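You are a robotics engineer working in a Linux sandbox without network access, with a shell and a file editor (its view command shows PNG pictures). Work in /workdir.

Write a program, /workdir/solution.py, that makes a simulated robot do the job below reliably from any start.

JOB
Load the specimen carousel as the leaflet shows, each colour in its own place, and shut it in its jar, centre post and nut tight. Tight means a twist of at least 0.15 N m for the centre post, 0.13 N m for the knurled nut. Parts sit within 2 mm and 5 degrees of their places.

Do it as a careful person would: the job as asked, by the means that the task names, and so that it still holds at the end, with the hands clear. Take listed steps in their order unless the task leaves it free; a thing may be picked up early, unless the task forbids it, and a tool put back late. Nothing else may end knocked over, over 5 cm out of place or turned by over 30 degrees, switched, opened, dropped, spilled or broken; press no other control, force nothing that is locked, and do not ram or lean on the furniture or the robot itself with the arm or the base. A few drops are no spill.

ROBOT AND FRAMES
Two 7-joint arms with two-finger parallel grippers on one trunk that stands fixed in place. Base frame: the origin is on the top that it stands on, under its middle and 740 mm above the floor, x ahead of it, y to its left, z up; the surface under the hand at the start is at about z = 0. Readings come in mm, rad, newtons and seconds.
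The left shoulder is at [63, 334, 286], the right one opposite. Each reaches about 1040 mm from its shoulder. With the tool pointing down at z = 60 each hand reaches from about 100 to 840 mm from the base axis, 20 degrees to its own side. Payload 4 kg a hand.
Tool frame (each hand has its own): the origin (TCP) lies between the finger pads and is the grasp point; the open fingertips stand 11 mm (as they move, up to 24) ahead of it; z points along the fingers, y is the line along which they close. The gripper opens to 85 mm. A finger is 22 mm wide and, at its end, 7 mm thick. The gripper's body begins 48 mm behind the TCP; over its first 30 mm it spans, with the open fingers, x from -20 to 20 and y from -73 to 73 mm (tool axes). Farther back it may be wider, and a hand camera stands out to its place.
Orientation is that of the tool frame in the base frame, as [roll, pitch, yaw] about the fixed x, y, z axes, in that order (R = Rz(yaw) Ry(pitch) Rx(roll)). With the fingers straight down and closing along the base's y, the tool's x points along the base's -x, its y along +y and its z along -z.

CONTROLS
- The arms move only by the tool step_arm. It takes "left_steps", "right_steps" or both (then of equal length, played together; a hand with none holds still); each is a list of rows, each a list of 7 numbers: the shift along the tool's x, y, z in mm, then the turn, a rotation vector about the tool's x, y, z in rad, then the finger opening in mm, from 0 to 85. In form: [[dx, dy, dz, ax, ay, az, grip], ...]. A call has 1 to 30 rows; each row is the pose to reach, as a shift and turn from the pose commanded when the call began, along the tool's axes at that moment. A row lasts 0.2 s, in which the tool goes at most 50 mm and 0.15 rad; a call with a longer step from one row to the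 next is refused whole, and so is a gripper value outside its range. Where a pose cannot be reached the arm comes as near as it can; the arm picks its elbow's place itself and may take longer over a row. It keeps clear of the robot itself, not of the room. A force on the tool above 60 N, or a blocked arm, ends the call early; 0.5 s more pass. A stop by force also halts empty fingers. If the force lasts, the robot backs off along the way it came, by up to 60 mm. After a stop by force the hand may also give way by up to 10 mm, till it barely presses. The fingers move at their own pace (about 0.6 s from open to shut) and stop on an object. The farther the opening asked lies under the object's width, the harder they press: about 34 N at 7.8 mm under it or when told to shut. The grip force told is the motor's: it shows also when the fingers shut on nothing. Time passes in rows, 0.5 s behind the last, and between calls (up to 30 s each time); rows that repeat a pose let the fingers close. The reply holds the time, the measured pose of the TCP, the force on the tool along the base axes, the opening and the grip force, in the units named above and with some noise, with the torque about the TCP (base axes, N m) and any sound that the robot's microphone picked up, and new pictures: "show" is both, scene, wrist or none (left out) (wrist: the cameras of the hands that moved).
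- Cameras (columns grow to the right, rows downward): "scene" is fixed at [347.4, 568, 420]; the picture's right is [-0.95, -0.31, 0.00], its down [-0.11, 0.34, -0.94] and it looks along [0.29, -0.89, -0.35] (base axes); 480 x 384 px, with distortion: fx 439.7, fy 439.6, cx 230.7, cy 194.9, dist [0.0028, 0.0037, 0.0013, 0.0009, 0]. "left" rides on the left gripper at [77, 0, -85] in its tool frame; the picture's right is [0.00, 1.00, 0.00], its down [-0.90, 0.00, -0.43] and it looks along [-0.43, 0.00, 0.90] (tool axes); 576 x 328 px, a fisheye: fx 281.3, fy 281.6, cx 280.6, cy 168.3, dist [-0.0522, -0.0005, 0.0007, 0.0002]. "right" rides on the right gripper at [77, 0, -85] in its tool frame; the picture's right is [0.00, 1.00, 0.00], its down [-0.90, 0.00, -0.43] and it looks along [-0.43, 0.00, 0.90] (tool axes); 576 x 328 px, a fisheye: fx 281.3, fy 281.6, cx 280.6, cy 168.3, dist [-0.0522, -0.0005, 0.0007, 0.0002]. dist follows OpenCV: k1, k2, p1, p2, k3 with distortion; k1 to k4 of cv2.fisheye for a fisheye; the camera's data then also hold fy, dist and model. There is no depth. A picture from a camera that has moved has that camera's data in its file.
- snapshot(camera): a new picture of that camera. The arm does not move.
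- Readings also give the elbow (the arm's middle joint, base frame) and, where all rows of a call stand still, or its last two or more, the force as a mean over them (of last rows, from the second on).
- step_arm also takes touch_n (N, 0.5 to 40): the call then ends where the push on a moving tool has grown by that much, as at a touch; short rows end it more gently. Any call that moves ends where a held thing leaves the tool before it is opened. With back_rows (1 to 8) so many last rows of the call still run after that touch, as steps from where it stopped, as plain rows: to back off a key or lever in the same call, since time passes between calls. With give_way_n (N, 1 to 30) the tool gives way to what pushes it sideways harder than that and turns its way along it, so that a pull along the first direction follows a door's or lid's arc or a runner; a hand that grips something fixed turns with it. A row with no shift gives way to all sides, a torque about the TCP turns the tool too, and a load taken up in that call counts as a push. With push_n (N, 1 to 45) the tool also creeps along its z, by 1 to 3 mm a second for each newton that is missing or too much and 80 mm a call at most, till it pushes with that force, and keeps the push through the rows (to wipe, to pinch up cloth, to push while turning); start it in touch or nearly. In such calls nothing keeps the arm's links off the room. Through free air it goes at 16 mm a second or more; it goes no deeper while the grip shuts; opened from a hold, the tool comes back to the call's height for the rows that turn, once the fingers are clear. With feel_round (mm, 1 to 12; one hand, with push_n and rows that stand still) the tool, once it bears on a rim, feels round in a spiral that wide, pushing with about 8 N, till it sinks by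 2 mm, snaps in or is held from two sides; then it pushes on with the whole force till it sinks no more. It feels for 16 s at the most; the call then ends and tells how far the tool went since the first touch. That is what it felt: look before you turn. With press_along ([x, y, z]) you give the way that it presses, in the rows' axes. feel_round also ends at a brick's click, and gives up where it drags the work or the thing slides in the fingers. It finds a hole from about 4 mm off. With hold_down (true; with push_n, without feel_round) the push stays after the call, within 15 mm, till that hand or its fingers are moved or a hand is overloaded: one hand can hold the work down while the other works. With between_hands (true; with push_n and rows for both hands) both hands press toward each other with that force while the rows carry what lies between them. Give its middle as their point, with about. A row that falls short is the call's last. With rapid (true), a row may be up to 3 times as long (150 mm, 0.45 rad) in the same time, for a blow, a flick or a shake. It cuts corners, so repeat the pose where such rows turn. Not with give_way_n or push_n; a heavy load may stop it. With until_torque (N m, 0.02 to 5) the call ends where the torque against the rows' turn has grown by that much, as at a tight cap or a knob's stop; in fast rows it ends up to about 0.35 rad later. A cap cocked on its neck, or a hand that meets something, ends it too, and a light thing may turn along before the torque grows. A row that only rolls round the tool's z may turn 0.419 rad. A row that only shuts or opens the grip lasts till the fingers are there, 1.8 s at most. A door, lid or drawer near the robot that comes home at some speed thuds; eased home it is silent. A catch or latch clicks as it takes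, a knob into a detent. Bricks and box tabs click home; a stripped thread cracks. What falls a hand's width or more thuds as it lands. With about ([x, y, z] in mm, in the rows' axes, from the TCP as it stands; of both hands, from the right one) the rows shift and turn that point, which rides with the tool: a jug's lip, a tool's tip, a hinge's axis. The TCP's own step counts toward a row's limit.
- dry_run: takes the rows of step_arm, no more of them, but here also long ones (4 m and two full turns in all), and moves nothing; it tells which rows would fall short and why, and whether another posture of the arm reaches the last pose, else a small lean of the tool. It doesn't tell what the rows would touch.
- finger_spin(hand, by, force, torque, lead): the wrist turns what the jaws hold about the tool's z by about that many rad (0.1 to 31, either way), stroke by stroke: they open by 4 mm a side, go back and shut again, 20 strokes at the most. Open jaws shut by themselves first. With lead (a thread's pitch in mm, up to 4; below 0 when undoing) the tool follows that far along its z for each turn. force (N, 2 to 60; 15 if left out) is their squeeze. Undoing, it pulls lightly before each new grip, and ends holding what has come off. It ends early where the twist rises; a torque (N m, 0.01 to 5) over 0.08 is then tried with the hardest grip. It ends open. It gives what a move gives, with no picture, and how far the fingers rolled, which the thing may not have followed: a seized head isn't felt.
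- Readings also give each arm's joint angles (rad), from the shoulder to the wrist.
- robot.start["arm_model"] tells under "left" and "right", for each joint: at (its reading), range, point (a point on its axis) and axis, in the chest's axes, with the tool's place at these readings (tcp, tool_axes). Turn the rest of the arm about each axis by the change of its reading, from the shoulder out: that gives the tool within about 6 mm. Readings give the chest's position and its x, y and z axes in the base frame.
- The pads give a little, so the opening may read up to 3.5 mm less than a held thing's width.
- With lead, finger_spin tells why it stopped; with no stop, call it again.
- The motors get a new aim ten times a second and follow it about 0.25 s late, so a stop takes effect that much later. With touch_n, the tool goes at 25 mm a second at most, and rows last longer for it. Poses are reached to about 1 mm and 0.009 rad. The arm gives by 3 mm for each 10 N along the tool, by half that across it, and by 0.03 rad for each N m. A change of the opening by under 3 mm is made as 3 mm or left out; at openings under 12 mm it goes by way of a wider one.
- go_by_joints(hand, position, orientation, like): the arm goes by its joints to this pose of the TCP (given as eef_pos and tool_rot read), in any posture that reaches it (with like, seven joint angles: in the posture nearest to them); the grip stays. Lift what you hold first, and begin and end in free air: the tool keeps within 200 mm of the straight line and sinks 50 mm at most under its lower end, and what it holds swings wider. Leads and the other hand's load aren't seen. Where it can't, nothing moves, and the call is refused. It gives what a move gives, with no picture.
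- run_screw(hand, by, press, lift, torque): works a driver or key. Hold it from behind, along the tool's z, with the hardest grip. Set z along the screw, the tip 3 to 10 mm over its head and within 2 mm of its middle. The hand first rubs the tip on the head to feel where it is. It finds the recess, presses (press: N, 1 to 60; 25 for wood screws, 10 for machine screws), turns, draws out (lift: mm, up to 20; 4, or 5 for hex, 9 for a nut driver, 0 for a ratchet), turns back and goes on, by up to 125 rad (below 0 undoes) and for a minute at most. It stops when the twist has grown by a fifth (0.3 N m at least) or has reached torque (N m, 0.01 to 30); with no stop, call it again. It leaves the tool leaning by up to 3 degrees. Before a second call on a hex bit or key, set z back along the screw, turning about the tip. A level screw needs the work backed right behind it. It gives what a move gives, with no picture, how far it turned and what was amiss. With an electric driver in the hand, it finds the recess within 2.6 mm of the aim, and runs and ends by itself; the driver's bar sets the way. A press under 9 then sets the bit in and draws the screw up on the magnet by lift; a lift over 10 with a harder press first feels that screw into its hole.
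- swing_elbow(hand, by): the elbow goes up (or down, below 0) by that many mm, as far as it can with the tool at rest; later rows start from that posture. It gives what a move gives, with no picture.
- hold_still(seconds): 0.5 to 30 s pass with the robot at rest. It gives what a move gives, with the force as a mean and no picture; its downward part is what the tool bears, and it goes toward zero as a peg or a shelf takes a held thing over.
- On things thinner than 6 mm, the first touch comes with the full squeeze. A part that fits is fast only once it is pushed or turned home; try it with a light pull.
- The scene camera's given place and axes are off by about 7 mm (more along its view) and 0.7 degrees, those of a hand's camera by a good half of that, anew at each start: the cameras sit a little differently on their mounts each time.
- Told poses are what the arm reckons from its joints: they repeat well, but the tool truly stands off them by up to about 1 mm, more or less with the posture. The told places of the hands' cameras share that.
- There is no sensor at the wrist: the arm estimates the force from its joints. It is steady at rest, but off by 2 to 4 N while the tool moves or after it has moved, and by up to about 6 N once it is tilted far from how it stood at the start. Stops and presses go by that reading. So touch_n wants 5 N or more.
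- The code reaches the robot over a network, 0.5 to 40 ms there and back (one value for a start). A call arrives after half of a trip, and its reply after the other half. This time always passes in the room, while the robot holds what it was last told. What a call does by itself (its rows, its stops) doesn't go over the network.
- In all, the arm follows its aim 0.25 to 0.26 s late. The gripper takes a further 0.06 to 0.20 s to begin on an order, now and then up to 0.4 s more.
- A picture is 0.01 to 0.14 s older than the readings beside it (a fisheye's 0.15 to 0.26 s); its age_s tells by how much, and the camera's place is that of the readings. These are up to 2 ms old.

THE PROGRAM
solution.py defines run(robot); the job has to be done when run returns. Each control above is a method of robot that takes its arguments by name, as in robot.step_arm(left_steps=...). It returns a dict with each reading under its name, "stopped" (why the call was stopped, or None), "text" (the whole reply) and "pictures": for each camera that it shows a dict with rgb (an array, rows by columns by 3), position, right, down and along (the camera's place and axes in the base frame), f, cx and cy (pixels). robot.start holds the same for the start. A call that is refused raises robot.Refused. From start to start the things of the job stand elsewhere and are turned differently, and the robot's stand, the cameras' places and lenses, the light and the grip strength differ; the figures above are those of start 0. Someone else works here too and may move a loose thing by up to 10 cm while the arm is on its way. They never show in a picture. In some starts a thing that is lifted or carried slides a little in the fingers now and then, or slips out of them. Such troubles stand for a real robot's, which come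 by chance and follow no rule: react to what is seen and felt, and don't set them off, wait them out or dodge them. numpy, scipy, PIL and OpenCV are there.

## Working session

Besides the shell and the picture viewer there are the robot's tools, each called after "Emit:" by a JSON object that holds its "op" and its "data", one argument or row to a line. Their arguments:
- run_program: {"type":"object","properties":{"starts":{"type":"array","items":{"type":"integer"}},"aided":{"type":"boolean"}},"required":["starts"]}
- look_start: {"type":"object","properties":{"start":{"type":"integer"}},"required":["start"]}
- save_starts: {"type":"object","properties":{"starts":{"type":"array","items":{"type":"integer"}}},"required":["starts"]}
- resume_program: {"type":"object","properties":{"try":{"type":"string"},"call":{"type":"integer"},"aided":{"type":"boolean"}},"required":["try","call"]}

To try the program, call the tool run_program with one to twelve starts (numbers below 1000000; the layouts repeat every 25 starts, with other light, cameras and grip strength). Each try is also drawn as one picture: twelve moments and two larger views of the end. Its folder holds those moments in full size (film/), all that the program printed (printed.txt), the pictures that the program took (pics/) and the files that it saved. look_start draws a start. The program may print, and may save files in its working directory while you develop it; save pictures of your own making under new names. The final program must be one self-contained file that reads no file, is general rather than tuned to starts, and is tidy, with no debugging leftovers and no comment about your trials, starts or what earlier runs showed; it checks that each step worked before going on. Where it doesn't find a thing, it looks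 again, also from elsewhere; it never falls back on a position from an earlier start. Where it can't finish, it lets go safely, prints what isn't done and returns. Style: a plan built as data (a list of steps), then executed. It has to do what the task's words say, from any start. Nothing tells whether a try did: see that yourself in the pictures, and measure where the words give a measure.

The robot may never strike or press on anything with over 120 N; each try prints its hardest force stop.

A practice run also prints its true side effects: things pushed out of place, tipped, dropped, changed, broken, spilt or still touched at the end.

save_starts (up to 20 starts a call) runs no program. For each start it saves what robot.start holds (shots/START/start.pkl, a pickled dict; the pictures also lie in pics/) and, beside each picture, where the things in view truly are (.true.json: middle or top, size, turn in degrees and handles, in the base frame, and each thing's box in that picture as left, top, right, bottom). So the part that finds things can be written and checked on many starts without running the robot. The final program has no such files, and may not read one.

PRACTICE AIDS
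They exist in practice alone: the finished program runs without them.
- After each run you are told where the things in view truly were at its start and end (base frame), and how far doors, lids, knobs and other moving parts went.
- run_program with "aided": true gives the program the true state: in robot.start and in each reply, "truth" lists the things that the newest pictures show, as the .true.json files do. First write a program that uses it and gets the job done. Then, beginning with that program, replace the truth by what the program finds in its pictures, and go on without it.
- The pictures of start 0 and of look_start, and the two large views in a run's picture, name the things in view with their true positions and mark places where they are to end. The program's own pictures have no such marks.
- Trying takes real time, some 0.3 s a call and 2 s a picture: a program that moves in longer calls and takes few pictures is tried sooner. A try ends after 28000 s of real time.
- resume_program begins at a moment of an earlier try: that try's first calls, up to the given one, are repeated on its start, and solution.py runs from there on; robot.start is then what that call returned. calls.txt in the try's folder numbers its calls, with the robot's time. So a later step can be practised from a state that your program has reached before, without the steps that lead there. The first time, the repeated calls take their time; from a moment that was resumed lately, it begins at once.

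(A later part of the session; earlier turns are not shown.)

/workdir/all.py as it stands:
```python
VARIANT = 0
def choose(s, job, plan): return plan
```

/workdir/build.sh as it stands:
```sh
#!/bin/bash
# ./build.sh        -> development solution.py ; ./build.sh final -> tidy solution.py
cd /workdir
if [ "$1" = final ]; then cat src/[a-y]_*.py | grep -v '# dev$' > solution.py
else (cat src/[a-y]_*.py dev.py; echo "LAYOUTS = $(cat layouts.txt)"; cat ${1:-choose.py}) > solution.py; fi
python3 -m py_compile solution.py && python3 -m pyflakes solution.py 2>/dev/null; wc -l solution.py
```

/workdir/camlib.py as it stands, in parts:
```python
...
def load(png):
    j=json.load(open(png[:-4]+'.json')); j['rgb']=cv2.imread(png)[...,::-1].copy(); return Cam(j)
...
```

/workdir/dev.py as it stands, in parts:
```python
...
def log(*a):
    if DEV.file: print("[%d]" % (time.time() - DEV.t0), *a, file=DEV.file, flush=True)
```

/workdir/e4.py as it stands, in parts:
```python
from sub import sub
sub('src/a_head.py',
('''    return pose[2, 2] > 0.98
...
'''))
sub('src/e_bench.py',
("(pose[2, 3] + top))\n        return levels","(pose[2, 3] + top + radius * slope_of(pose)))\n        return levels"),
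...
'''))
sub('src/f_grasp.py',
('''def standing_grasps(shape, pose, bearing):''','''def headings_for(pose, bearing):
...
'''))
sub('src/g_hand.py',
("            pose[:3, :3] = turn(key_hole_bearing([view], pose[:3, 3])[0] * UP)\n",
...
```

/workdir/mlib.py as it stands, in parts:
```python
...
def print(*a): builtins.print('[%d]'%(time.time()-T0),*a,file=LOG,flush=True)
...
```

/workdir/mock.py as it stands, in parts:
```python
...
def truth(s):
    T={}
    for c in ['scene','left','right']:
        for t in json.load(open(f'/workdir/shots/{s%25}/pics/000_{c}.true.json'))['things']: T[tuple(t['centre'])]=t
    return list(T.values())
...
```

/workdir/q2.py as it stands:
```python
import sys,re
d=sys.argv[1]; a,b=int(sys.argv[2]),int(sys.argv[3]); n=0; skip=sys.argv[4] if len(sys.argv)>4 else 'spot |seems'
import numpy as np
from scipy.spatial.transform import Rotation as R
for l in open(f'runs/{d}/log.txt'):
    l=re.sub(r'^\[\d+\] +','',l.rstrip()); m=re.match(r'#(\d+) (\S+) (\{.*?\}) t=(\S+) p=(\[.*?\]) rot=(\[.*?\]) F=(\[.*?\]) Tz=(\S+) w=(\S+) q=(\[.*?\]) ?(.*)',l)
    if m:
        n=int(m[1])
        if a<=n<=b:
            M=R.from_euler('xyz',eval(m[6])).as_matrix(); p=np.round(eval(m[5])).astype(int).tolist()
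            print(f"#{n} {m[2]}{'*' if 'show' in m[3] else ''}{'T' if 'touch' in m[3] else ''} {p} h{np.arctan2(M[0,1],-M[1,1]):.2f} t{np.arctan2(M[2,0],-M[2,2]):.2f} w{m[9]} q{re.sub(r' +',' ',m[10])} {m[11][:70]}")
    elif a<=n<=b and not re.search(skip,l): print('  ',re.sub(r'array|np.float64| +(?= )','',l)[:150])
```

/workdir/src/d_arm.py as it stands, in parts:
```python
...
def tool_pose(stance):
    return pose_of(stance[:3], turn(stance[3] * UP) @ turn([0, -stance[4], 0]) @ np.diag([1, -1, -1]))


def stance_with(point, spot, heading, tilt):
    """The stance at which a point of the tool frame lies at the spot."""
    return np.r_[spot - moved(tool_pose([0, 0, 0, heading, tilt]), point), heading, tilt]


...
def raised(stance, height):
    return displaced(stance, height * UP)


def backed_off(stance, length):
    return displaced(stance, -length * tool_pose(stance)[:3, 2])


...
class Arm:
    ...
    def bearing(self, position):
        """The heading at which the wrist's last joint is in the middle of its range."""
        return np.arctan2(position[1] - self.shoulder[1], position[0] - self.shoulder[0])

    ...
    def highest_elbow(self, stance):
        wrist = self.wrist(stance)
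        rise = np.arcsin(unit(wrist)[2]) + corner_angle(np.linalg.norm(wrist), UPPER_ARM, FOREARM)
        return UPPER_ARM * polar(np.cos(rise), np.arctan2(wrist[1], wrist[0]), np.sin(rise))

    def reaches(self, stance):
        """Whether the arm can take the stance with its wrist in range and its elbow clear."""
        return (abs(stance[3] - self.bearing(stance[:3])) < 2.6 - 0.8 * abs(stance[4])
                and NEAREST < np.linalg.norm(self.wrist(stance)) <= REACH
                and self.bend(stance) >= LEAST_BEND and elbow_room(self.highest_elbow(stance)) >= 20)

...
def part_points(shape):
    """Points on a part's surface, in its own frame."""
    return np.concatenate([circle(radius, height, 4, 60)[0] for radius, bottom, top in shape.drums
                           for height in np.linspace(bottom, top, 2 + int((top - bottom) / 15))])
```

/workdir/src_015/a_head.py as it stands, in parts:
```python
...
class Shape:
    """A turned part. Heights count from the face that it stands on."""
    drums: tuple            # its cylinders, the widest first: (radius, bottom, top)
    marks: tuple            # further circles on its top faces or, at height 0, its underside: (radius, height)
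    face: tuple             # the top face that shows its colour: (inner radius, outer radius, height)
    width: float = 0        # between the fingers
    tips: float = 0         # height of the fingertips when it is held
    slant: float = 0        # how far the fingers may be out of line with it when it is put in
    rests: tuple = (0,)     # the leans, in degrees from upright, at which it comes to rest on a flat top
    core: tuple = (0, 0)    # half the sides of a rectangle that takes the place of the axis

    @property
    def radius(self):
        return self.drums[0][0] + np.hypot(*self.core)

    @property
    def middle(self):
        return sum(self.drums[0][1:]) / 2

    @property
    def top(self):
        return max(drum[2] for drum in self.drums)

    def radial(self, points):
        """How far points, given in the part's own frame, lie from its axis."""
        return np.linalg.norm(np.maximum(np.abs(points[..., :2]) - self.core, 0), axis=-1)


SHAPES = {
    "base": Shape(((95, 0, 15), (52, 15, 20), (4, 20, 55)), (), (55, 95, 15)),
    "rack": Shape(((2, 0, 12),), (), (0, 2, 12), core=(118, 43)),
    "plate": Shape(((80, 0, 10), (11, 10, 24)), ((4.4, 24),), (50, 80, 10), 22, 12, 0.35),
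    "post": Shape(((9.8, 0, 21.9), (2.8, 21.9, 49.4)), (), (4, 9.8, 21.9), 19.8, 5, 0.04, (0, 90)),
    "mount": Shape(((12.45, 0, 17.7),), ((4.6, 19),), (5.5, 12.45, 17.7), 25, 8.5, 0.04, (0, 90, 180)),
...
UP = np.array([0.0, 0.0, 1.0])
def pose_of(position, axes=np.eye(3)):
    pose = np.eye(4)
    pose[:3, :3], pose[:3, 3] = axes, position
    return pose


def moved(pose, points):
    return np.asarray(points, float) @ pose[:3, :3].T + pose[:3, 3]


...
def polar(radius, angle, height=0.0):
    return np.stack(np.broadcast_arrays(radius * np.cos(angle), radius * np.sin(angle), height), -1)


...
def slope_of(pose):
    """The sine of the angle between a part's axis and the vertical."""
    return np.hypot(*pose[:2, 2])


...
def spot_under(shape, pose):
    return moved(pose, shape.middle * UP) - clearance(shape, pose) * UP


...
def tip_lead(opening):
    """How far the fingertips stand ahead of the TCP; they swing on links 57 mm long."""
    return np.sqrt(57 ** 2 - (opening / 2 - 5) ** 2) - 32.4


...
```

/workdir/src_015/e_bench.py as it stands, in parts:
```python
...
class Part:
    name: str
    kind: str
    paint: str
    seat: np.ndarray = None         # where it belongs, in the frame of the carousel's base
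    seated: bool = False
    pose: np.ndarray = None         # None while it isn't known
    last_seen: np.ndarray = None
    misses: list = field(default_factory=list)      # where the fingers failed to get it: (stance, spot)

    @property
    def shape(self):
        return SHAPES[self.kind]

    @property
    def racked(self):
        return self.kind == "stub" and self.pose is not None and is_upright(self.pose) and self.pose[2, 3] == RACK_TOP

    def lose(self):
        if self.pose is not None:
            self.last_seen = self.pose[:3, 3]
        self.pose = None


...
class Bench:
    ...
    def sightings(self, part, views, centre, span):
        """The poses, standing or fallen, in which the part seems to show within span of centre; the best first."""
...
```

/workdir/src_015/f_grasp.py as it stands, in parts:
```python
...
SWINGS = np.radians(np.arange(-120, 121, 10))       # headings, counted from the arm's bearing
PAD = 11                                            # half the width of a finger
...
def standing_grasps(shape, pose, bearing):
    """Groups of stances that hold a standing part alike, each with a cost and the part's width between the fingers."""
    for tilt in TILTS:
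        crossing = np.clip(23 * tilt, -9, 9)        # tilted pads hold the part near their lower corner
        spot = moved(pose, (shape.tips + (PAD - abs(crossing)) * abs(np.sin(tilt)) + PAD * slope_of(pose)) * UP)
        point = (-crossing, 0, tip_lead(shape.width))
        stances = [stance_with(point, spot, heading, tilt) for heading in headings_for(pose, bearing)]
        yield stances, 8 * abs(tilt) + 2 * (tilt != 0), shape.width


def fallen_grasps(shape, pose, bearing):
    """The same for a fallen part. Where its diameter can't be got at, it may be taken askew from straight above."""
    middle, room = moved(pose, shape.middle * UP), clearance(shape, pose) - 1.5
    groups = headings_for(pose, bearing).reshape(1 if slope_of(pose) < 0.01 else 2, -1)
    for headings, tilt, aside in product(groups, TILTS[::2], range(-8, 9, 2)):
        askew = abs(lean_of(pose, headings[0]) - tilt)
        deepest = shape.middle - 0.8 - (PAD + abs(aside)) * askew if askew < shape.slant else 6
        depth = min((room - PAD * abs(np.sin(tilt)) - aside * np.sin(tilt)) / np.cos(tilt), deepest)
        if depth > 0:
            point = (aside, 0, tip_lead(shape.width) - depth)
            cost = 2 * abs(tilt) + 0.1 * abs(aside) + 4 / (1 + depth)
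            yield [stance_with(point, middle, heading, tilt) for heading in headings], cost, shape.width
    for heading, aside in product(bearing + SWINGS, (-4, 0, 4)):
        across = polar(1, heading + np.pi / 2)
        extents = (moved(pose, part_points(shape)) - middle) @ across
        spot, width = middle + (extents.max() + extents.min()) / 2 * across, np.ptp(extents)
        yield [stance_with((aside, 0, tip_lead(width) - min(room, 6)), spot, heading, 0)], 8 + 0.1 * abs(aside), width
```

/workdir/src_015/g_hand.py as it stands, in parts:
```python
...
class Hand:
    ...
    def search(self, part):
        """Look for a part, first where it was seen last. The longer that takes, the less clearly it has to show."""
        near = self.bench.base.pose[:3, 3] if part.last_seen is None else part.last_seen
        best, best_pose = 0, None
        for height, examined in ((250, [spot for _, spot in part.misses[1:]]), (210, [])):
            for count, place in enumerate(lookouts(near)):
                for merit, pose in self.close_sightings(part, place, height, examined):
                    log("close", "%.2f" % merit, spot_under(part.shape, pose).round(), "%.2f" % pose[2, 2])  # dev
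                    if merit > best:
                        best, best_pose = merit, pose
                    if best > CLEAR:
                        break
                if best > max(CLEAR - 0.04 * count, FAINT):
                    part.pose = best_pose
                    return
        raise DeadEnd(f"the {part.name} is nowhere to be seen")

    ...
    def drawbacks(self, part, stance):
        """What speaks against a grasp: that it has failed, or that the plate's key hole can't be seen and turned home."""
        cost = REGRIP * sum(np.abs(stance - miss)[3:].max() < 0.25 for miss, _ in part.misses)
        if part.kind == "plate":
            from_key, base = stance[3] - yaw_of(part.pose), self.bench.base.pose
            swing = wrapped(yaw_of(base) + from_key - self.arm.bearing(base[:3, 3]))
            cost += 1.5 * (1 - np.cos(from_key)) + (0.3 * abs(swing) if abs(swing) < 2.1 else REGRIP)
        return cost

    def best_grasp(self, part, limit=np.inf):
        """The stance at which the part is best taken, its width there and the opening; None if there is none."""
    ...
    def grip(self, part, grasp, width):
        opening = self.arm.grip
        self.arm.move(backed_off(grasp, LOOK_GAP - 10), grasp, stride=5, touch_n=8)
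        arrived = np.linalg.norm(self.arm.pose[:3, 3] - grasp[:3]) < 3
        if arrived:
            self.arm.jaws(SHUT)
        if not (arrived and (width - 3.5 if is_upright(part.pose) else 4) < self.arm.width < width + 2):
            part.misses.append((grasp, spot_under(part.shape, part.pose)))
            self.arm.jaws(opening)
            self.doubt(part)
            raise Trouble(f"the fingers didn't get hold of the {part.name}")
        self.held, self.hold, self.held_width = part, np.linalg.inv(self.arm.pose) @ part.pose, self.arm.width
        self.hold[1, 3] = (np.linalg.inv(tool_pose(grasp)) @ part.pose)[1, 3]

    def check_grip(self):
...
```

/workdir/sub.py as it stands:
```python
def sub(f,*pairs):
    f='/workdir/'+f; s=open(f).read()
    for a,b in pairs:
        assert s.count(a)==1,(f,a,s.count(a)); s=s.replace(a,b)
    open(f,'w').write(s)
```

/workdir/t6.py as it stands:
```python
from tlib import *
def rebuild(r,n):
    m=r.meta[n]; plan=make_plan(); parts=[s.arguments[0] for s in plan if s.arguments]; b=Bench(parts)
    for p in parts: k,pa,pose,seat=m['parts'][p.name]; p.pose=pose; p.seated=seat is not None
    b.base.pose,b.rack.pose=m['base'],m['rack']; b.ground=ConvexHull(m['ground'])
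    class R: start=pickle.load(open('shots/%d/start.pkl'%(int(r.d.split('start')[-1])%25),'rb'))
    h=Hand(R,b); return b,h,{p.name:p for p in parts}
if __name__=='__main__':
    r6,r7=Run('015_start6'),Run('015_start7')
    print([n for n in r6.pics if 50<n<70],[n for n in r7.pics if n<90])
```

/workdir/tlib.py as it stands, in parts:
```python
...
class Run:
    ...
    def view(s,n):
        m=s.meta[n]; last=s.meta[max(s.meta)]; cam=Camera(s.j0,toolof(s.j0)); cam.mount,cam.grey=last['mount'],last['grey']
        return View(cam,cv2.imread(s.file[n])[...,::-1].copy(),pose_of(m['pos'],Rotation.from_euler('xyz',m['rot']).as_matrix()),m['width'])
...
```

View /workdir/v/m1.png

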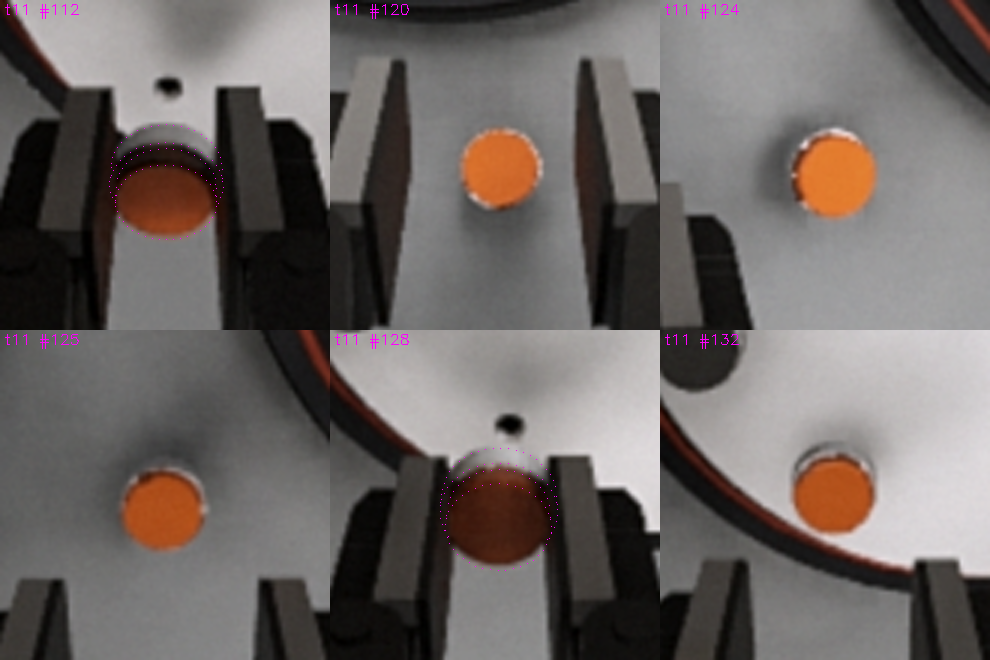

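```bash
cd /workdir && n=$(grep -n "doesn't show in its place" runs/015_start9/log.txt | head -1| cut -d: -f1); a=$(sed -n "1,${n}p" runs/015_start9/log.txt | grep -o "#[0-9]* " | tail -1 | tr -d '# '); echo $a; python3 q2.py 015_start9 18 $((a+12)) | cut -c1-150 | sed 's/ q\[.*\]//' | grep -v "^#.*t0.4[345] w14" | tail -62; for s in 0 3 4; do echo "-- $s"; grep -h "DROP\|TROUBLE\|close\|left \|lower" runs/015_start$s/log.txt | grep -v STEP| sed 's/^\[[0-9]*\] //; s/  */ /g' | cut -c1-75 | tr '\n' '|'; echo; done
```

```text
72
#46 step[26]* [748, -388, 52] h1.66 t0.00 w24.4/26 
#47 step[10]T [747, -390, 31] h1.66 t0.00 w24.4/26 stopped in row 10 (right hand): the force on the tool change
   lower black mount [-0.41 -1.02 0.08] comp [-0.14 -0.51]
#48 step[1] [747, -390, 31] h1.66 t0.00 w33.2/0 
#49 step[4]* [747, -390, 76] h1.66 t0.00 w33.2/0 
#50 step[17]* [712, -453, 140] h0.01 t0.45 w15.2/0 
#51 step[7]* [712, -328, 140] h0.00 t0.44 w15.2/0 
#52 step[7]* [713, -436, 90] h0.00 t0.44 w15.2/0 
#53 step[6]* [714, -345, 90] h-0.00 t0.44 w15.2/0 
   close 0.84 [ 749. -390. -0.] -0.01
   grasp black mount [ 748.21 -376.35 27.64 1.65 -0.52] width 25.0 opening 37.0
#54 step[17]* [746, -354, 66] h1.64 t-0.53 w37.2/0 
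   measure black mount shift [-1.72 1.49 0. ] share 0.78 paint 1.00
#55 step[9]T [746, -375, 28] h1.65 t-0.52 w37.2/0 
#56 step[1] [748, -375, 28] h1.65 t-0.53 w24.8/26 
   aside black mount [ 746.88 -381.33 22.58 -1.49 1.05] rest 0.00
#57 step[29]* [747, -381, 44] h-1.49 t1.05 w24.8/26 
#58 step[10]T [748, -381, 24] h-1.49 t1.05 w24.8/26 stopped in row 10 (right hand): the force on the tool cha
   lower black mount [0.92 0.03 1.82] comp [-0.09 -0.09]
#59 step[1] [747, -381, 24] h-1.49 t1.04 w33.5/0 
#60 step[4]* [747, -382, 70] h-1.49 t1.04 w33.5/0 
   grasp black mount [ 749.14 -397.16 32.6 -0.79 0. ] width 25.0 opening 37.0
#61 step[12]* [750, -398, 78] h-0.79 t0.00 w36.9/0 
   measure black mount shift [-0.99 -0.17 0. ] share 0.92 paint 1.00
#62 step[10]T [748, -397, 32] h-0.79 t0.00 w36.9/0 
#63 step[1] [749, -398, 32] h-0.79 t-0.00 w24.8/26 
#64 step[18]* [526, -297, 79] h-0.62 t-0.01 w24.8/26 
   hold black mount [-0.51 0. 32.3 ] shift [ 0.09 -0.12 -0. ] 0.90 free [-0.02 -0.11 -0.04] [ 0. -0.68 0. ] 0.90
   carousel [ 537.63 -329.09 0. ] 50.1 shift [-0.08 0.05 0.05] share 0.99
   hole None
#65 step[11]T [527, -298, 60] h-0.62 t-0.01 w24.8/26 stopped in row 10 (right hand): the force on the tool cha
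   lower black mount [0.32 0.03 3.8 ] comp [ 0.37 -0.46]
#66 step[5] [525, -298, 55] h-0.61 t0.03 w24.8/26 the right tool went since the first touch: [-2.8, -0.4, 0.1
#67 step[1] [521, -297, 56] h-0.60 t0.02 w24.8/26 
   felt [-5.08 0.43 -0.8 ]
#68 step[1] [521, -297, 55] h-0.60 t0.02 w33.5/0 
#69 step[4]* [516, -295, 99] h-0.60 t-0.00 w33.5/0 
   left black mount [-3.88 -0.49 0. ] share 0.71
#70 step[10]* [502, -330, 170] h0.00 t0.45 w84.8/0 
#71 step[5]* [499, -395, 150] h0.00 t0.45 w15.2/0 
#72 step[7]* [500, -265, 150] h0.00 t0.45 w15.2/0 
   carousel [ 534.92 -328.74 0.45] 52.3 shift [-0.18 -0.12 0.45] share 0.83
   TROUBLE the black mount doesn't show in its place
   === STEP put the black mount in its place
#73 step[2] [499, -265, 180] h0.00 t0.45 w15.2/0 
#74 step[6]* [486, -361, 140] h0.00 t0.45 w15.2/0 
#75 step[7]* [486, -236, 140] h0.00 t0.45 w15.2/0 
#76 step[7]* [486, -350, 97] h-0.00 t0.37 w15.2/0 
#77 step[6]* [495, -246, 94] h-0.00 t0.38 w15.2/0 
   close 0.74 [ 522. -297. 24.] 1.00
   === STEP put the red mount in its place
   grasp red mount [ 812.25 -344.52 34.03 -0.02 0.16] width 25.0 opening 37.0
#78 step[12]* [805, -345, 78] h-0.02 t0.16 w37.2/0 
   measure red mount shift [-0.57 0.45 0. ] share 0.95 paint 1.00
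#79 step[9]T [812, -344, 34] h-0.02 t0.16 w37.2/0 
#80 step[1] [812, -344, 34] h-0.02 t0.16 w24.8/25 
   aside red mount [ 744.79 -358.74 34.1 -0.04 0.16] rest 0.00
   DROP red mount row 3 of 7 [ 761.51 -355.07 54.03]
#81 step[7]* [745, -359, 57] h-0.04 t0.16 w31.6/0 
   TROUBLE the red mount slipped out of the fingers
   === STEP put the red mount in its place
#82 step[2] [745, -359, 86] h-0.04 t0.16 w0.0/21 
-- 0
DROP plate row 4 of 17 [ 440.88 -254.38 63.22]|TROUBLE the plate slipped out of the fingers|close 0.25 [ 458. -214. 0.] 1.00|close 0.31 [ 579. -108. 8.] 1.00|close 0.17 [ 555. -108. 13.] 0.99|close 0.79 [ 424. -201. 0.] 1.00|lower plate [-0.09 -0.25 0.05] comp [ 0.12 -0.21]|left plate [ 0.48 -0.3 0. ] share 0.89|DROP lid row 4 of 20 [ 699.18 -510.34 100.64]|TROUBLE the lid slipped out of the fingers|close 0.73 [ 708. -523. 0.] 1.00|lower lid [ 0.92 -0.62 0. ] comp [ 0.36 -0.12]|left lid [1.5 0.26 0. ] share 0.55|
-- 3
DROP plate row 8 of 21 [ 427.82 -232.22 63.83]|TROUBLE the plate slipped out of the fingers|close 0.86 [ 419. -223. 0.] 1.00|lower plate [0.36 0.68 0.14] comp [0.1 0.25]|left plate [0.62 0.68 0. ] share 0.88|DROP lid row 5 of 20 [ 680.27 -470.66 110.32]|TROUBLE the lid slipped out of the fingers|close 0.73 [ 712. -486. 0.] 1.00|lower lid [ 0.52 0.31 -0.02] comp [-0.12 -0.09]|left lid [1.13 0.63 0. ] share 0.58|
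-- 4
DROP plate row 9 of 22 [ 424.22 -253.54 64.13]|TROUBLE the plate slipped out of the fingers|close 0.85 [ 418. -246. 8.] 1.00|lower plate [ 0.35 -0.09 -0.44] comp [0.31 0.22]|left plate [ 0.42 -0.05 0. ] share 0.76|DROP lid row 6 of 20 [ 668.97 -475.67 120.97]|TROUBLE the lid slipped out of the fingers|close 0.83 [ 672. -477. 8.] 1.00|lower lid [ 0.93 -0.4 -0.1 ] comp [0.06 0.13]|left lid [ 0.8 -0.88 0. ] share 0.61|
```

```bash
cd /workdir && python3 - <<'E'
from sub import sub
sub('src/a_head.py',("""    def radial(self, points):""","""    @property
    def waist(self):
        \"\"\"The height at which the cylinder that the fingers hold begins.\"\"\"
        return next(bottom for radius, bottom, _ in self.drums if 2 * radius < self.width + 1)

    def radial(self, points):"""))
sub('src/f_grasp.py',("""        crossing = np.clip(23 * tilt, -9, 9)        # tilted pads hold the part near their lower corner
        spot = moved(pose, (shape.tips + (PAD - abs(crossing)) * abs(np.sin(tilt)) + PAD * slope_of(pose)) * UP)
""","""        crossing = 17 * tilt        # tilted pads hold the part near their lower corner
        tips = shape.tips if abs(tilt) < shape.slant else shape.waist + 1.5
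        spot = moved(pose, (tips + (PAD - abs(crossing)) * abs(np.sin(tilt)) + PAD * slope_of(pose)) * UP)
"""),
("""    for heading, aside in product(bearing + SWINGS, (-4, 0, 4)):
        across = polar(1, heading + np.pi / 2)
        extents = (moved(pose, part_points(shape)) - middle) @ across
        spot, width = middle + (extents.max() + extents.min()) / 2 * across, np.ptp(extents)
        yield [stance_with((aside, 0, tip_lead(width) - min(room, 6)), spot, heading, 0)], 8 + 0.1 * abs(aside), width
""","""    for heading, aside in product(bearing + np.radians(np.arange(-120, 121, 5)), range(-8, 9, 4)):
        across = polar(1, heading + np.pi / 2)
        extents = (moved(pose, part_points(shape)) - middle) @ across
        spot, width = middle + (extents.max() + extents.min()) / 2 * across, np.ptp(extents)
        yield [stance_with((aside, 0, tip_lead(width) - min(room, 6)), spot, heading, 0)], 8 + 0.04 * aside ** 2, width
"""))
sub('src/e_bench.py',("""    misses: list = field(default_factory=list)      # where the fingers failed to get it: (stance, spot)
""","""    leads: list = field(default_factory=list)       # the spots at which searches for it have ended since it was last held
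    misses: list = field(default_factory=list)      # the stances at which the fingers failed to get it
"""))
sub('src/g_hand.py',("(250, [spot for _, spot in part.misses[1:]])","(250, part.leads[2:])"),
("""                    part.pose = best_pose
                    return""","""                    part.pose = best_pose
                    return part.leads.append(spot_under(part.shape, best_pose))"""),
("for miss, _ in part.misses)","for miss in part.misses)"),
("part.misses.append((grasp, spot_under(part.shape, part.pose)))","part.misses.append(grasp)"),
("""        self.hold[1, 3] = (np.linalg.inv(tool_pose(grasp)) @ part.pose)[1, 3]
""","""        self.hold[1, 3], part.leads = (np.linalg.inv(tool_pose(grasp)) @ part.pose)[1, 3], []
"""))
E
sed -i 's/                    return part.leads.append(spot_under(part.shape, best_pose))/                    part.leads.append(spot_under(part.shape, best_pose))\n                    return/' src/g_hand.py
cat > t11.py <<'E'
from t6 import *
r6=Run('015_start6'); b,h,P=rebuild(r6,63); p=P['orange stub']
p.pose=b.sightings(p,[r6.view(62),r6.view(63)],np.array([419,-48,0.]),30)[0][1]; t=time.time(); print(h.best_grasp(p),time.time()-t)
r=Run('015_start7'); b,h,P=rebuild(r,232); p=P['green stub']
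print([(round(m,2),q[:3,3]) for m,q in b.sightings(p,[r.view(233),r.view(234)],np.array([527,-68,12.]),30)[:2]])
r=Run('015_start5'); b,h,P=rebuild(r,max(r.meta)); p=P["black mount's collar"]
for xy in ((1001,-434),(1026,-438),(1040,-438),(1000,-550),(1000,-250),(980,-100),(960,-620),(900,0)):
    p.pose=pose_of([*xy,0]); p.misses=[]; g=h.best_grasp(p); print(xy,g and (g[0],h.arm.highest_elbow(g[0])))
E
python3 t11.py
```

```text
(array([414.6 , -54.98,  26.77,   0.94,   0.  ]), np.float64(19.276080867871357), np.float64(31.276080867871357)) 5.516858339309692
[(np.float64(0.67), array([527.29, -67.9 ,  20.8 ])), (np.float64(0.67), array([527.29, -67.9 ,  20.8 ]))]
(1001, -434) (array([ 992.95, -433.14,   25.54,   -0.11,    0.84]), array([412.93, -43.96,  69.27]))
(1026, -438) (array([1016.62, -435.28,   24.34,   -0.28,    0.94]), array([419.33, -18.44,  32.6 ]))
(1040, -438) None
(1000, -550) None
(1000, -250) (array([ 992.7 , -250.66,   26.05,    0.09,    0.79]), array([414.97,  37.29,  60.4 ]))
(980, -100) (array([ 972.16, -102.  ,   25.54,    0.25,    0.84]), array([403.2 , 102.99,  63.77]))
(960, -620) None
(900, 0) (array([895.08,  -1.97,  27.15,   0.38,   0.63]), array([383.37, 153.1 ,  82.64]))
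```

```bash
cd /workdir && cat > t12.py <<'E'
from t6 import *
r=Run('015_start5'); b,h,P=rebuild(r,max(r.meta)); a=h.arm; sh=SHAPES['collar']
def ok(xy):
    pose=pose_of([*xy,0]); be=a.bearing(pose[:3,3])
    return any(all(a.reaches(x) for x in(s,raised(s,45),backed_off(s,45))) for st,_,_ in list(standing_grasps(sh,pose,be))[10::2] for s in st[8:17])
lim={}
for y in range(-700,-50,50):
    x=1080
    while x>800 and not ok((x,y)): x-=10
    lim[y]=x
print(lim)
pts=np.array([t['centre'][:2] for s in range(25) for t in truth(s) if t['name'] in('grounding collar','small mount')])
f=lambda p:np.interp(p[...,1],list(lim),list(lim.values()))+5-p[...,0]
print(len(pts),np.sort(f(pts))[:12].round(),pts[np.argsort(f(pts))[:6]].round())
rng=np.random.default_rng(0); D=polar(rng.uniform(30,100,500),rng.uniform(0,7,500))[:,:2]; print('unreachable after move',(f(pts[:,None]+D)<0).mean())
E
python3 t12.py; grep -h "moved\|Someone\|someone" runs/*/printed.txt 2>/dev/null | head
```

```text
{-700: 830, -650: 890, -600: 940, -550: 970, -500: 1010, -450: 1020, -400: 1020, -350: 1030, -300: 1030, -250: 1020, -200: 1020, -150: 1010, -100: 1000}
150 [24. 78. 78. 80. 81. 83. 84. 87. 88. 90. 91. 92.] [[1001. -434.]
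 [ 947. -419.]
 [ 904. -541.]
 [ 945. -434.]
 [ 942. -460.]
 [ 934. -490.]]
unreachable after move 0.007253333333333333
put the red mount's collar in its place: row 1 steps farther than a row can; nothing moved
take the hand away: row 1 steps farther than a row can; nothing moved
take the hand away: row 1 steps farther than a row can; nothing moved
take the hand away: row 1 steps farther than a row can; nothing moved
take the hand away: row 1 steps farther than a row can; nothing moved
take the hand away: row 1 steps farther than a row can; nothing moved
take the hand away: row 1 steps farther than a row can; nothing moved
take the hand away: row 1 steps farther than a row can; nothing moved
take the hand away: row 1 steps farther than a row can; nothing moved
```

```bash
cd /workdir && ./build.sh all.py && export OMP_NUM_THREADS=1 && (timeout 570 python3 -u mock.py 5 none > /tmp/m1.txt 2>&1 & timeout 570 python3 -u mock.py 6 edge > /tmp/m2.txt 2>&1; wait); tail -8 /tmp/m1.txt | cut -c1-500; tail -25 /tmp/m2.txt | cut -c1-300
```

```text
1821 solution.py
MOCK posture call 78 room -21 [-0.2   1.43 -0.38  0.55  0.64  0.38 -0.3 ] [ 989. -433.   29.] off 0
MOCK posture call 78 room -29 [-0.2   1.45 -0.39  0.51  0.64  0.39 -0.28] [ 993. -433.   26.] off 0
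MOCK posture call 79 room -29 [-0.2   1.45 -0.39  0.51  0.64  0.39 -0.28] [ 993. -433.   26.] off 0
MOCK posture call 80 room -16 [-0.2   1.42 -0.4   0.52  0.63  0.41 -0.27] [ 993. -433.   46.] off 0
The carousel is loaded and shut in its jar.
swings 1 room -29 calls 195 time 744
plate 0.0; centre post 0.0; black mount 0.0; red mount 0.0; green mount 0.1; black mount's collar 0.1; red mount's collar 0.1; green mount's collar 0.1; yellow stub 1.4; black stub 1.4; orange stub 1.4; blue stub 1.4; white stub 1.4; red stub 1.4; teal stub 1.4; pink stub 1.3; green stub 1.4; purple stub 1.3; lid 0.0; knurled nut 0.1; 
real 35
put the black stub in its place: the black stub slipped out of the fingers
MOCK release stub black lean 97 -> 97 fall 0.0 [ 458. -124.    9.]
MOCK release stub black lean 49 -> 47 fall -0.0 [ 458. -124.    8.]
MOCK drop stub orange 180 [490. -33.  12.]
put the orange stub in its place: the orange stub slipped out of the fingers
MOCK release stub orange lean 102 -> 97 fall 0.0 [ 488. -124.    9.]
MOCK release stub orange lean 46 -> 47 fall -0.0 [ 488. -124.    8.]
MOCK drop stub blue 47 [404.  11.  12.]
put the blue stub in its place: the blue stub slipped out of the fingers
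MOCK release stub blue lean 47 -> 47 fall 0.0 [368. -64.   8.]
MOCK posture call 170 room 584 [ 1.31  0.85 -0.15  2.16  1.33  0.98 -3.  ] [330. -51.  50.] off 0
MOCK posture call 170 room 583 [ 1.31  0.86 -0.15  2.16  1.34  0.98 -3.01] [333. -52.  47.] off 0
MOCK posture call 170 room 582 [ 1.3   0.87 -0.14  2.16  1.36  0.97 -3.02] [337. -53.  43.] off 0
MOCK posture call 170 room 581 [ 1.3   0.87 -0.13  2.16  1.37  0.96 -3.03] [340. -55.  40.] off 0
MOCK posture call 170 room 580 [ 1.29  0.88 -0.13  2.17  1.39  0.96 -3.04] [344. -56.  37.] off 0
MOCK posture call 170 room 578 [ 1.28  0.89 -0.12  2.17  1.4   0.95 -3.05] [347. -57.  33.] off 0
MOCK posture call 170 room 577 [ 1.28  0.9  -0.12  2.17  1.42  0.94 -3.05] [351. -58.  30.] off 0
MOCK posture call 170 room 576 [ 1.27  0.91 -0.11  2.17  1.43  0.93 -3.05] [354. -59.  27.] off 0
MOCK posture call 171 room 576 [ 1.28  0.91 -0.1   2.17  1.43  0.93 -3.05] [354. -59.  27.] off 0
MOCK posture call 172 room 580 [ 1.27  0.85 -0.11  2.17  1.39  0.94 -3.01] [354. -59.  47.] off 0
MOCK posture call 172 room 576 [ 1.21  0.81 -0.11  2.24  1.48  0.87 -3.03] [361. -77.  47.] off 0
The carousel is loaded and shut in its jar.
swings 4 room 46 calls 219 time 433
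plate 0.0; centre post 200.9; black mount 351.6; red mount 171.3; green mount 399.5; black mount's collar 239.1; red mount's collar 208.7; green mount's collar 266.8; yellow stub 1.2; black stub 1.3; orange stub 1.2; blue stub 1.2; white stub 1.4; red stub 1.2; teal stub 1.2; pink stub 1.1; green st
real 215
```

```bash
cd /workdir && python3 - <<'E'
import pickle,re,glob,numpy as np,ik
s=pickle.load(open('shots/5/start.pkl','rb')); print(s['arm_model']['right']['range'])
def el(q):
    p,_,_,P=ik.fk(q); e=P[3]-P[1]; w=P[5]-P[1]; n=np.linalg.norm(w); rise=np.arcsin(w[2]/n)+np.arccos(np.clip((n*n+421**2-314**2)/(2*n*421),-1,1))
    hi=421*np.array([np.cos(rise)*w[0]/np.hypot(*w[:2]),np.cos(rise)*w[1]/np.hypot(*w[:2]),np.sin(rise)]); return e.round()[1:],hi.round()[1:]
k=0; mx=np.zeros(7)
for d in sorted(glob.glob('runs/015_start*')):
    prev=None
    for l in open(d+'/log.txt'):
        m=re.search(r"#\d+ (\w+)\[\d+\] (\{.*?\}).*q=\[(.*?)\] ?(.*)",l)
        if m:
            q=np.array(m[3].split(),float); mx=np.maximum(mx,abs(q))
            if m[1]=='swin' and el(q)[1][1]<170 and k<14: k+=1; print(d[-7:],m[2][-22:],el(prev)[0],'->',*el(q),m[4][:60])
            prev=q
print(mx)
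E
```

```text
[[-3.05433, 3.05433], [-2.19911, 2.19911], [-3.05433, 3.05433], [0.03491, 2.53073], [-3.05433, 3.05433], [-2.04204, 2.04204], [-3.05433, 3.05433]]
_start1 y': 18.95124046176869} [-74. 113.] -> [-74. 117.] [-17. 138.] 
_start1 ': 15.624893088396789} [-94. 117.] -> [-77. 128.] [-34. 139.] 
_start5 y': 39.83680239025398} [-161.  133.] -> [-88. 168.] [-78. 169.] 
_start7 ': 17.661782304162386} [-125.  143.] -> [-117.  146.] [-97. 149.] 
_start7 y': 10.53028318175376} [-122.  134.] -> [-122.  134.] [-100.  137.] 
_start7 by': 9.90719005421056} [-127.  126.] -> [-127.  122.] [-102.  125.] 
_start7 ': 11.726260850246774} [-127.  126.] -> [-127.  126.] [-103.  129.] 
_start9 y': 11.68975556665714} [-105.  124.] -> [-101.  124.] [-39. 144.] 
_start9 y': 17.13157063525074} [-101.  120.] -> [-97. 124.] [-40. 141.] 
[1.96 1.59 1.66 2.49 1.44 1.77 3.06]
```

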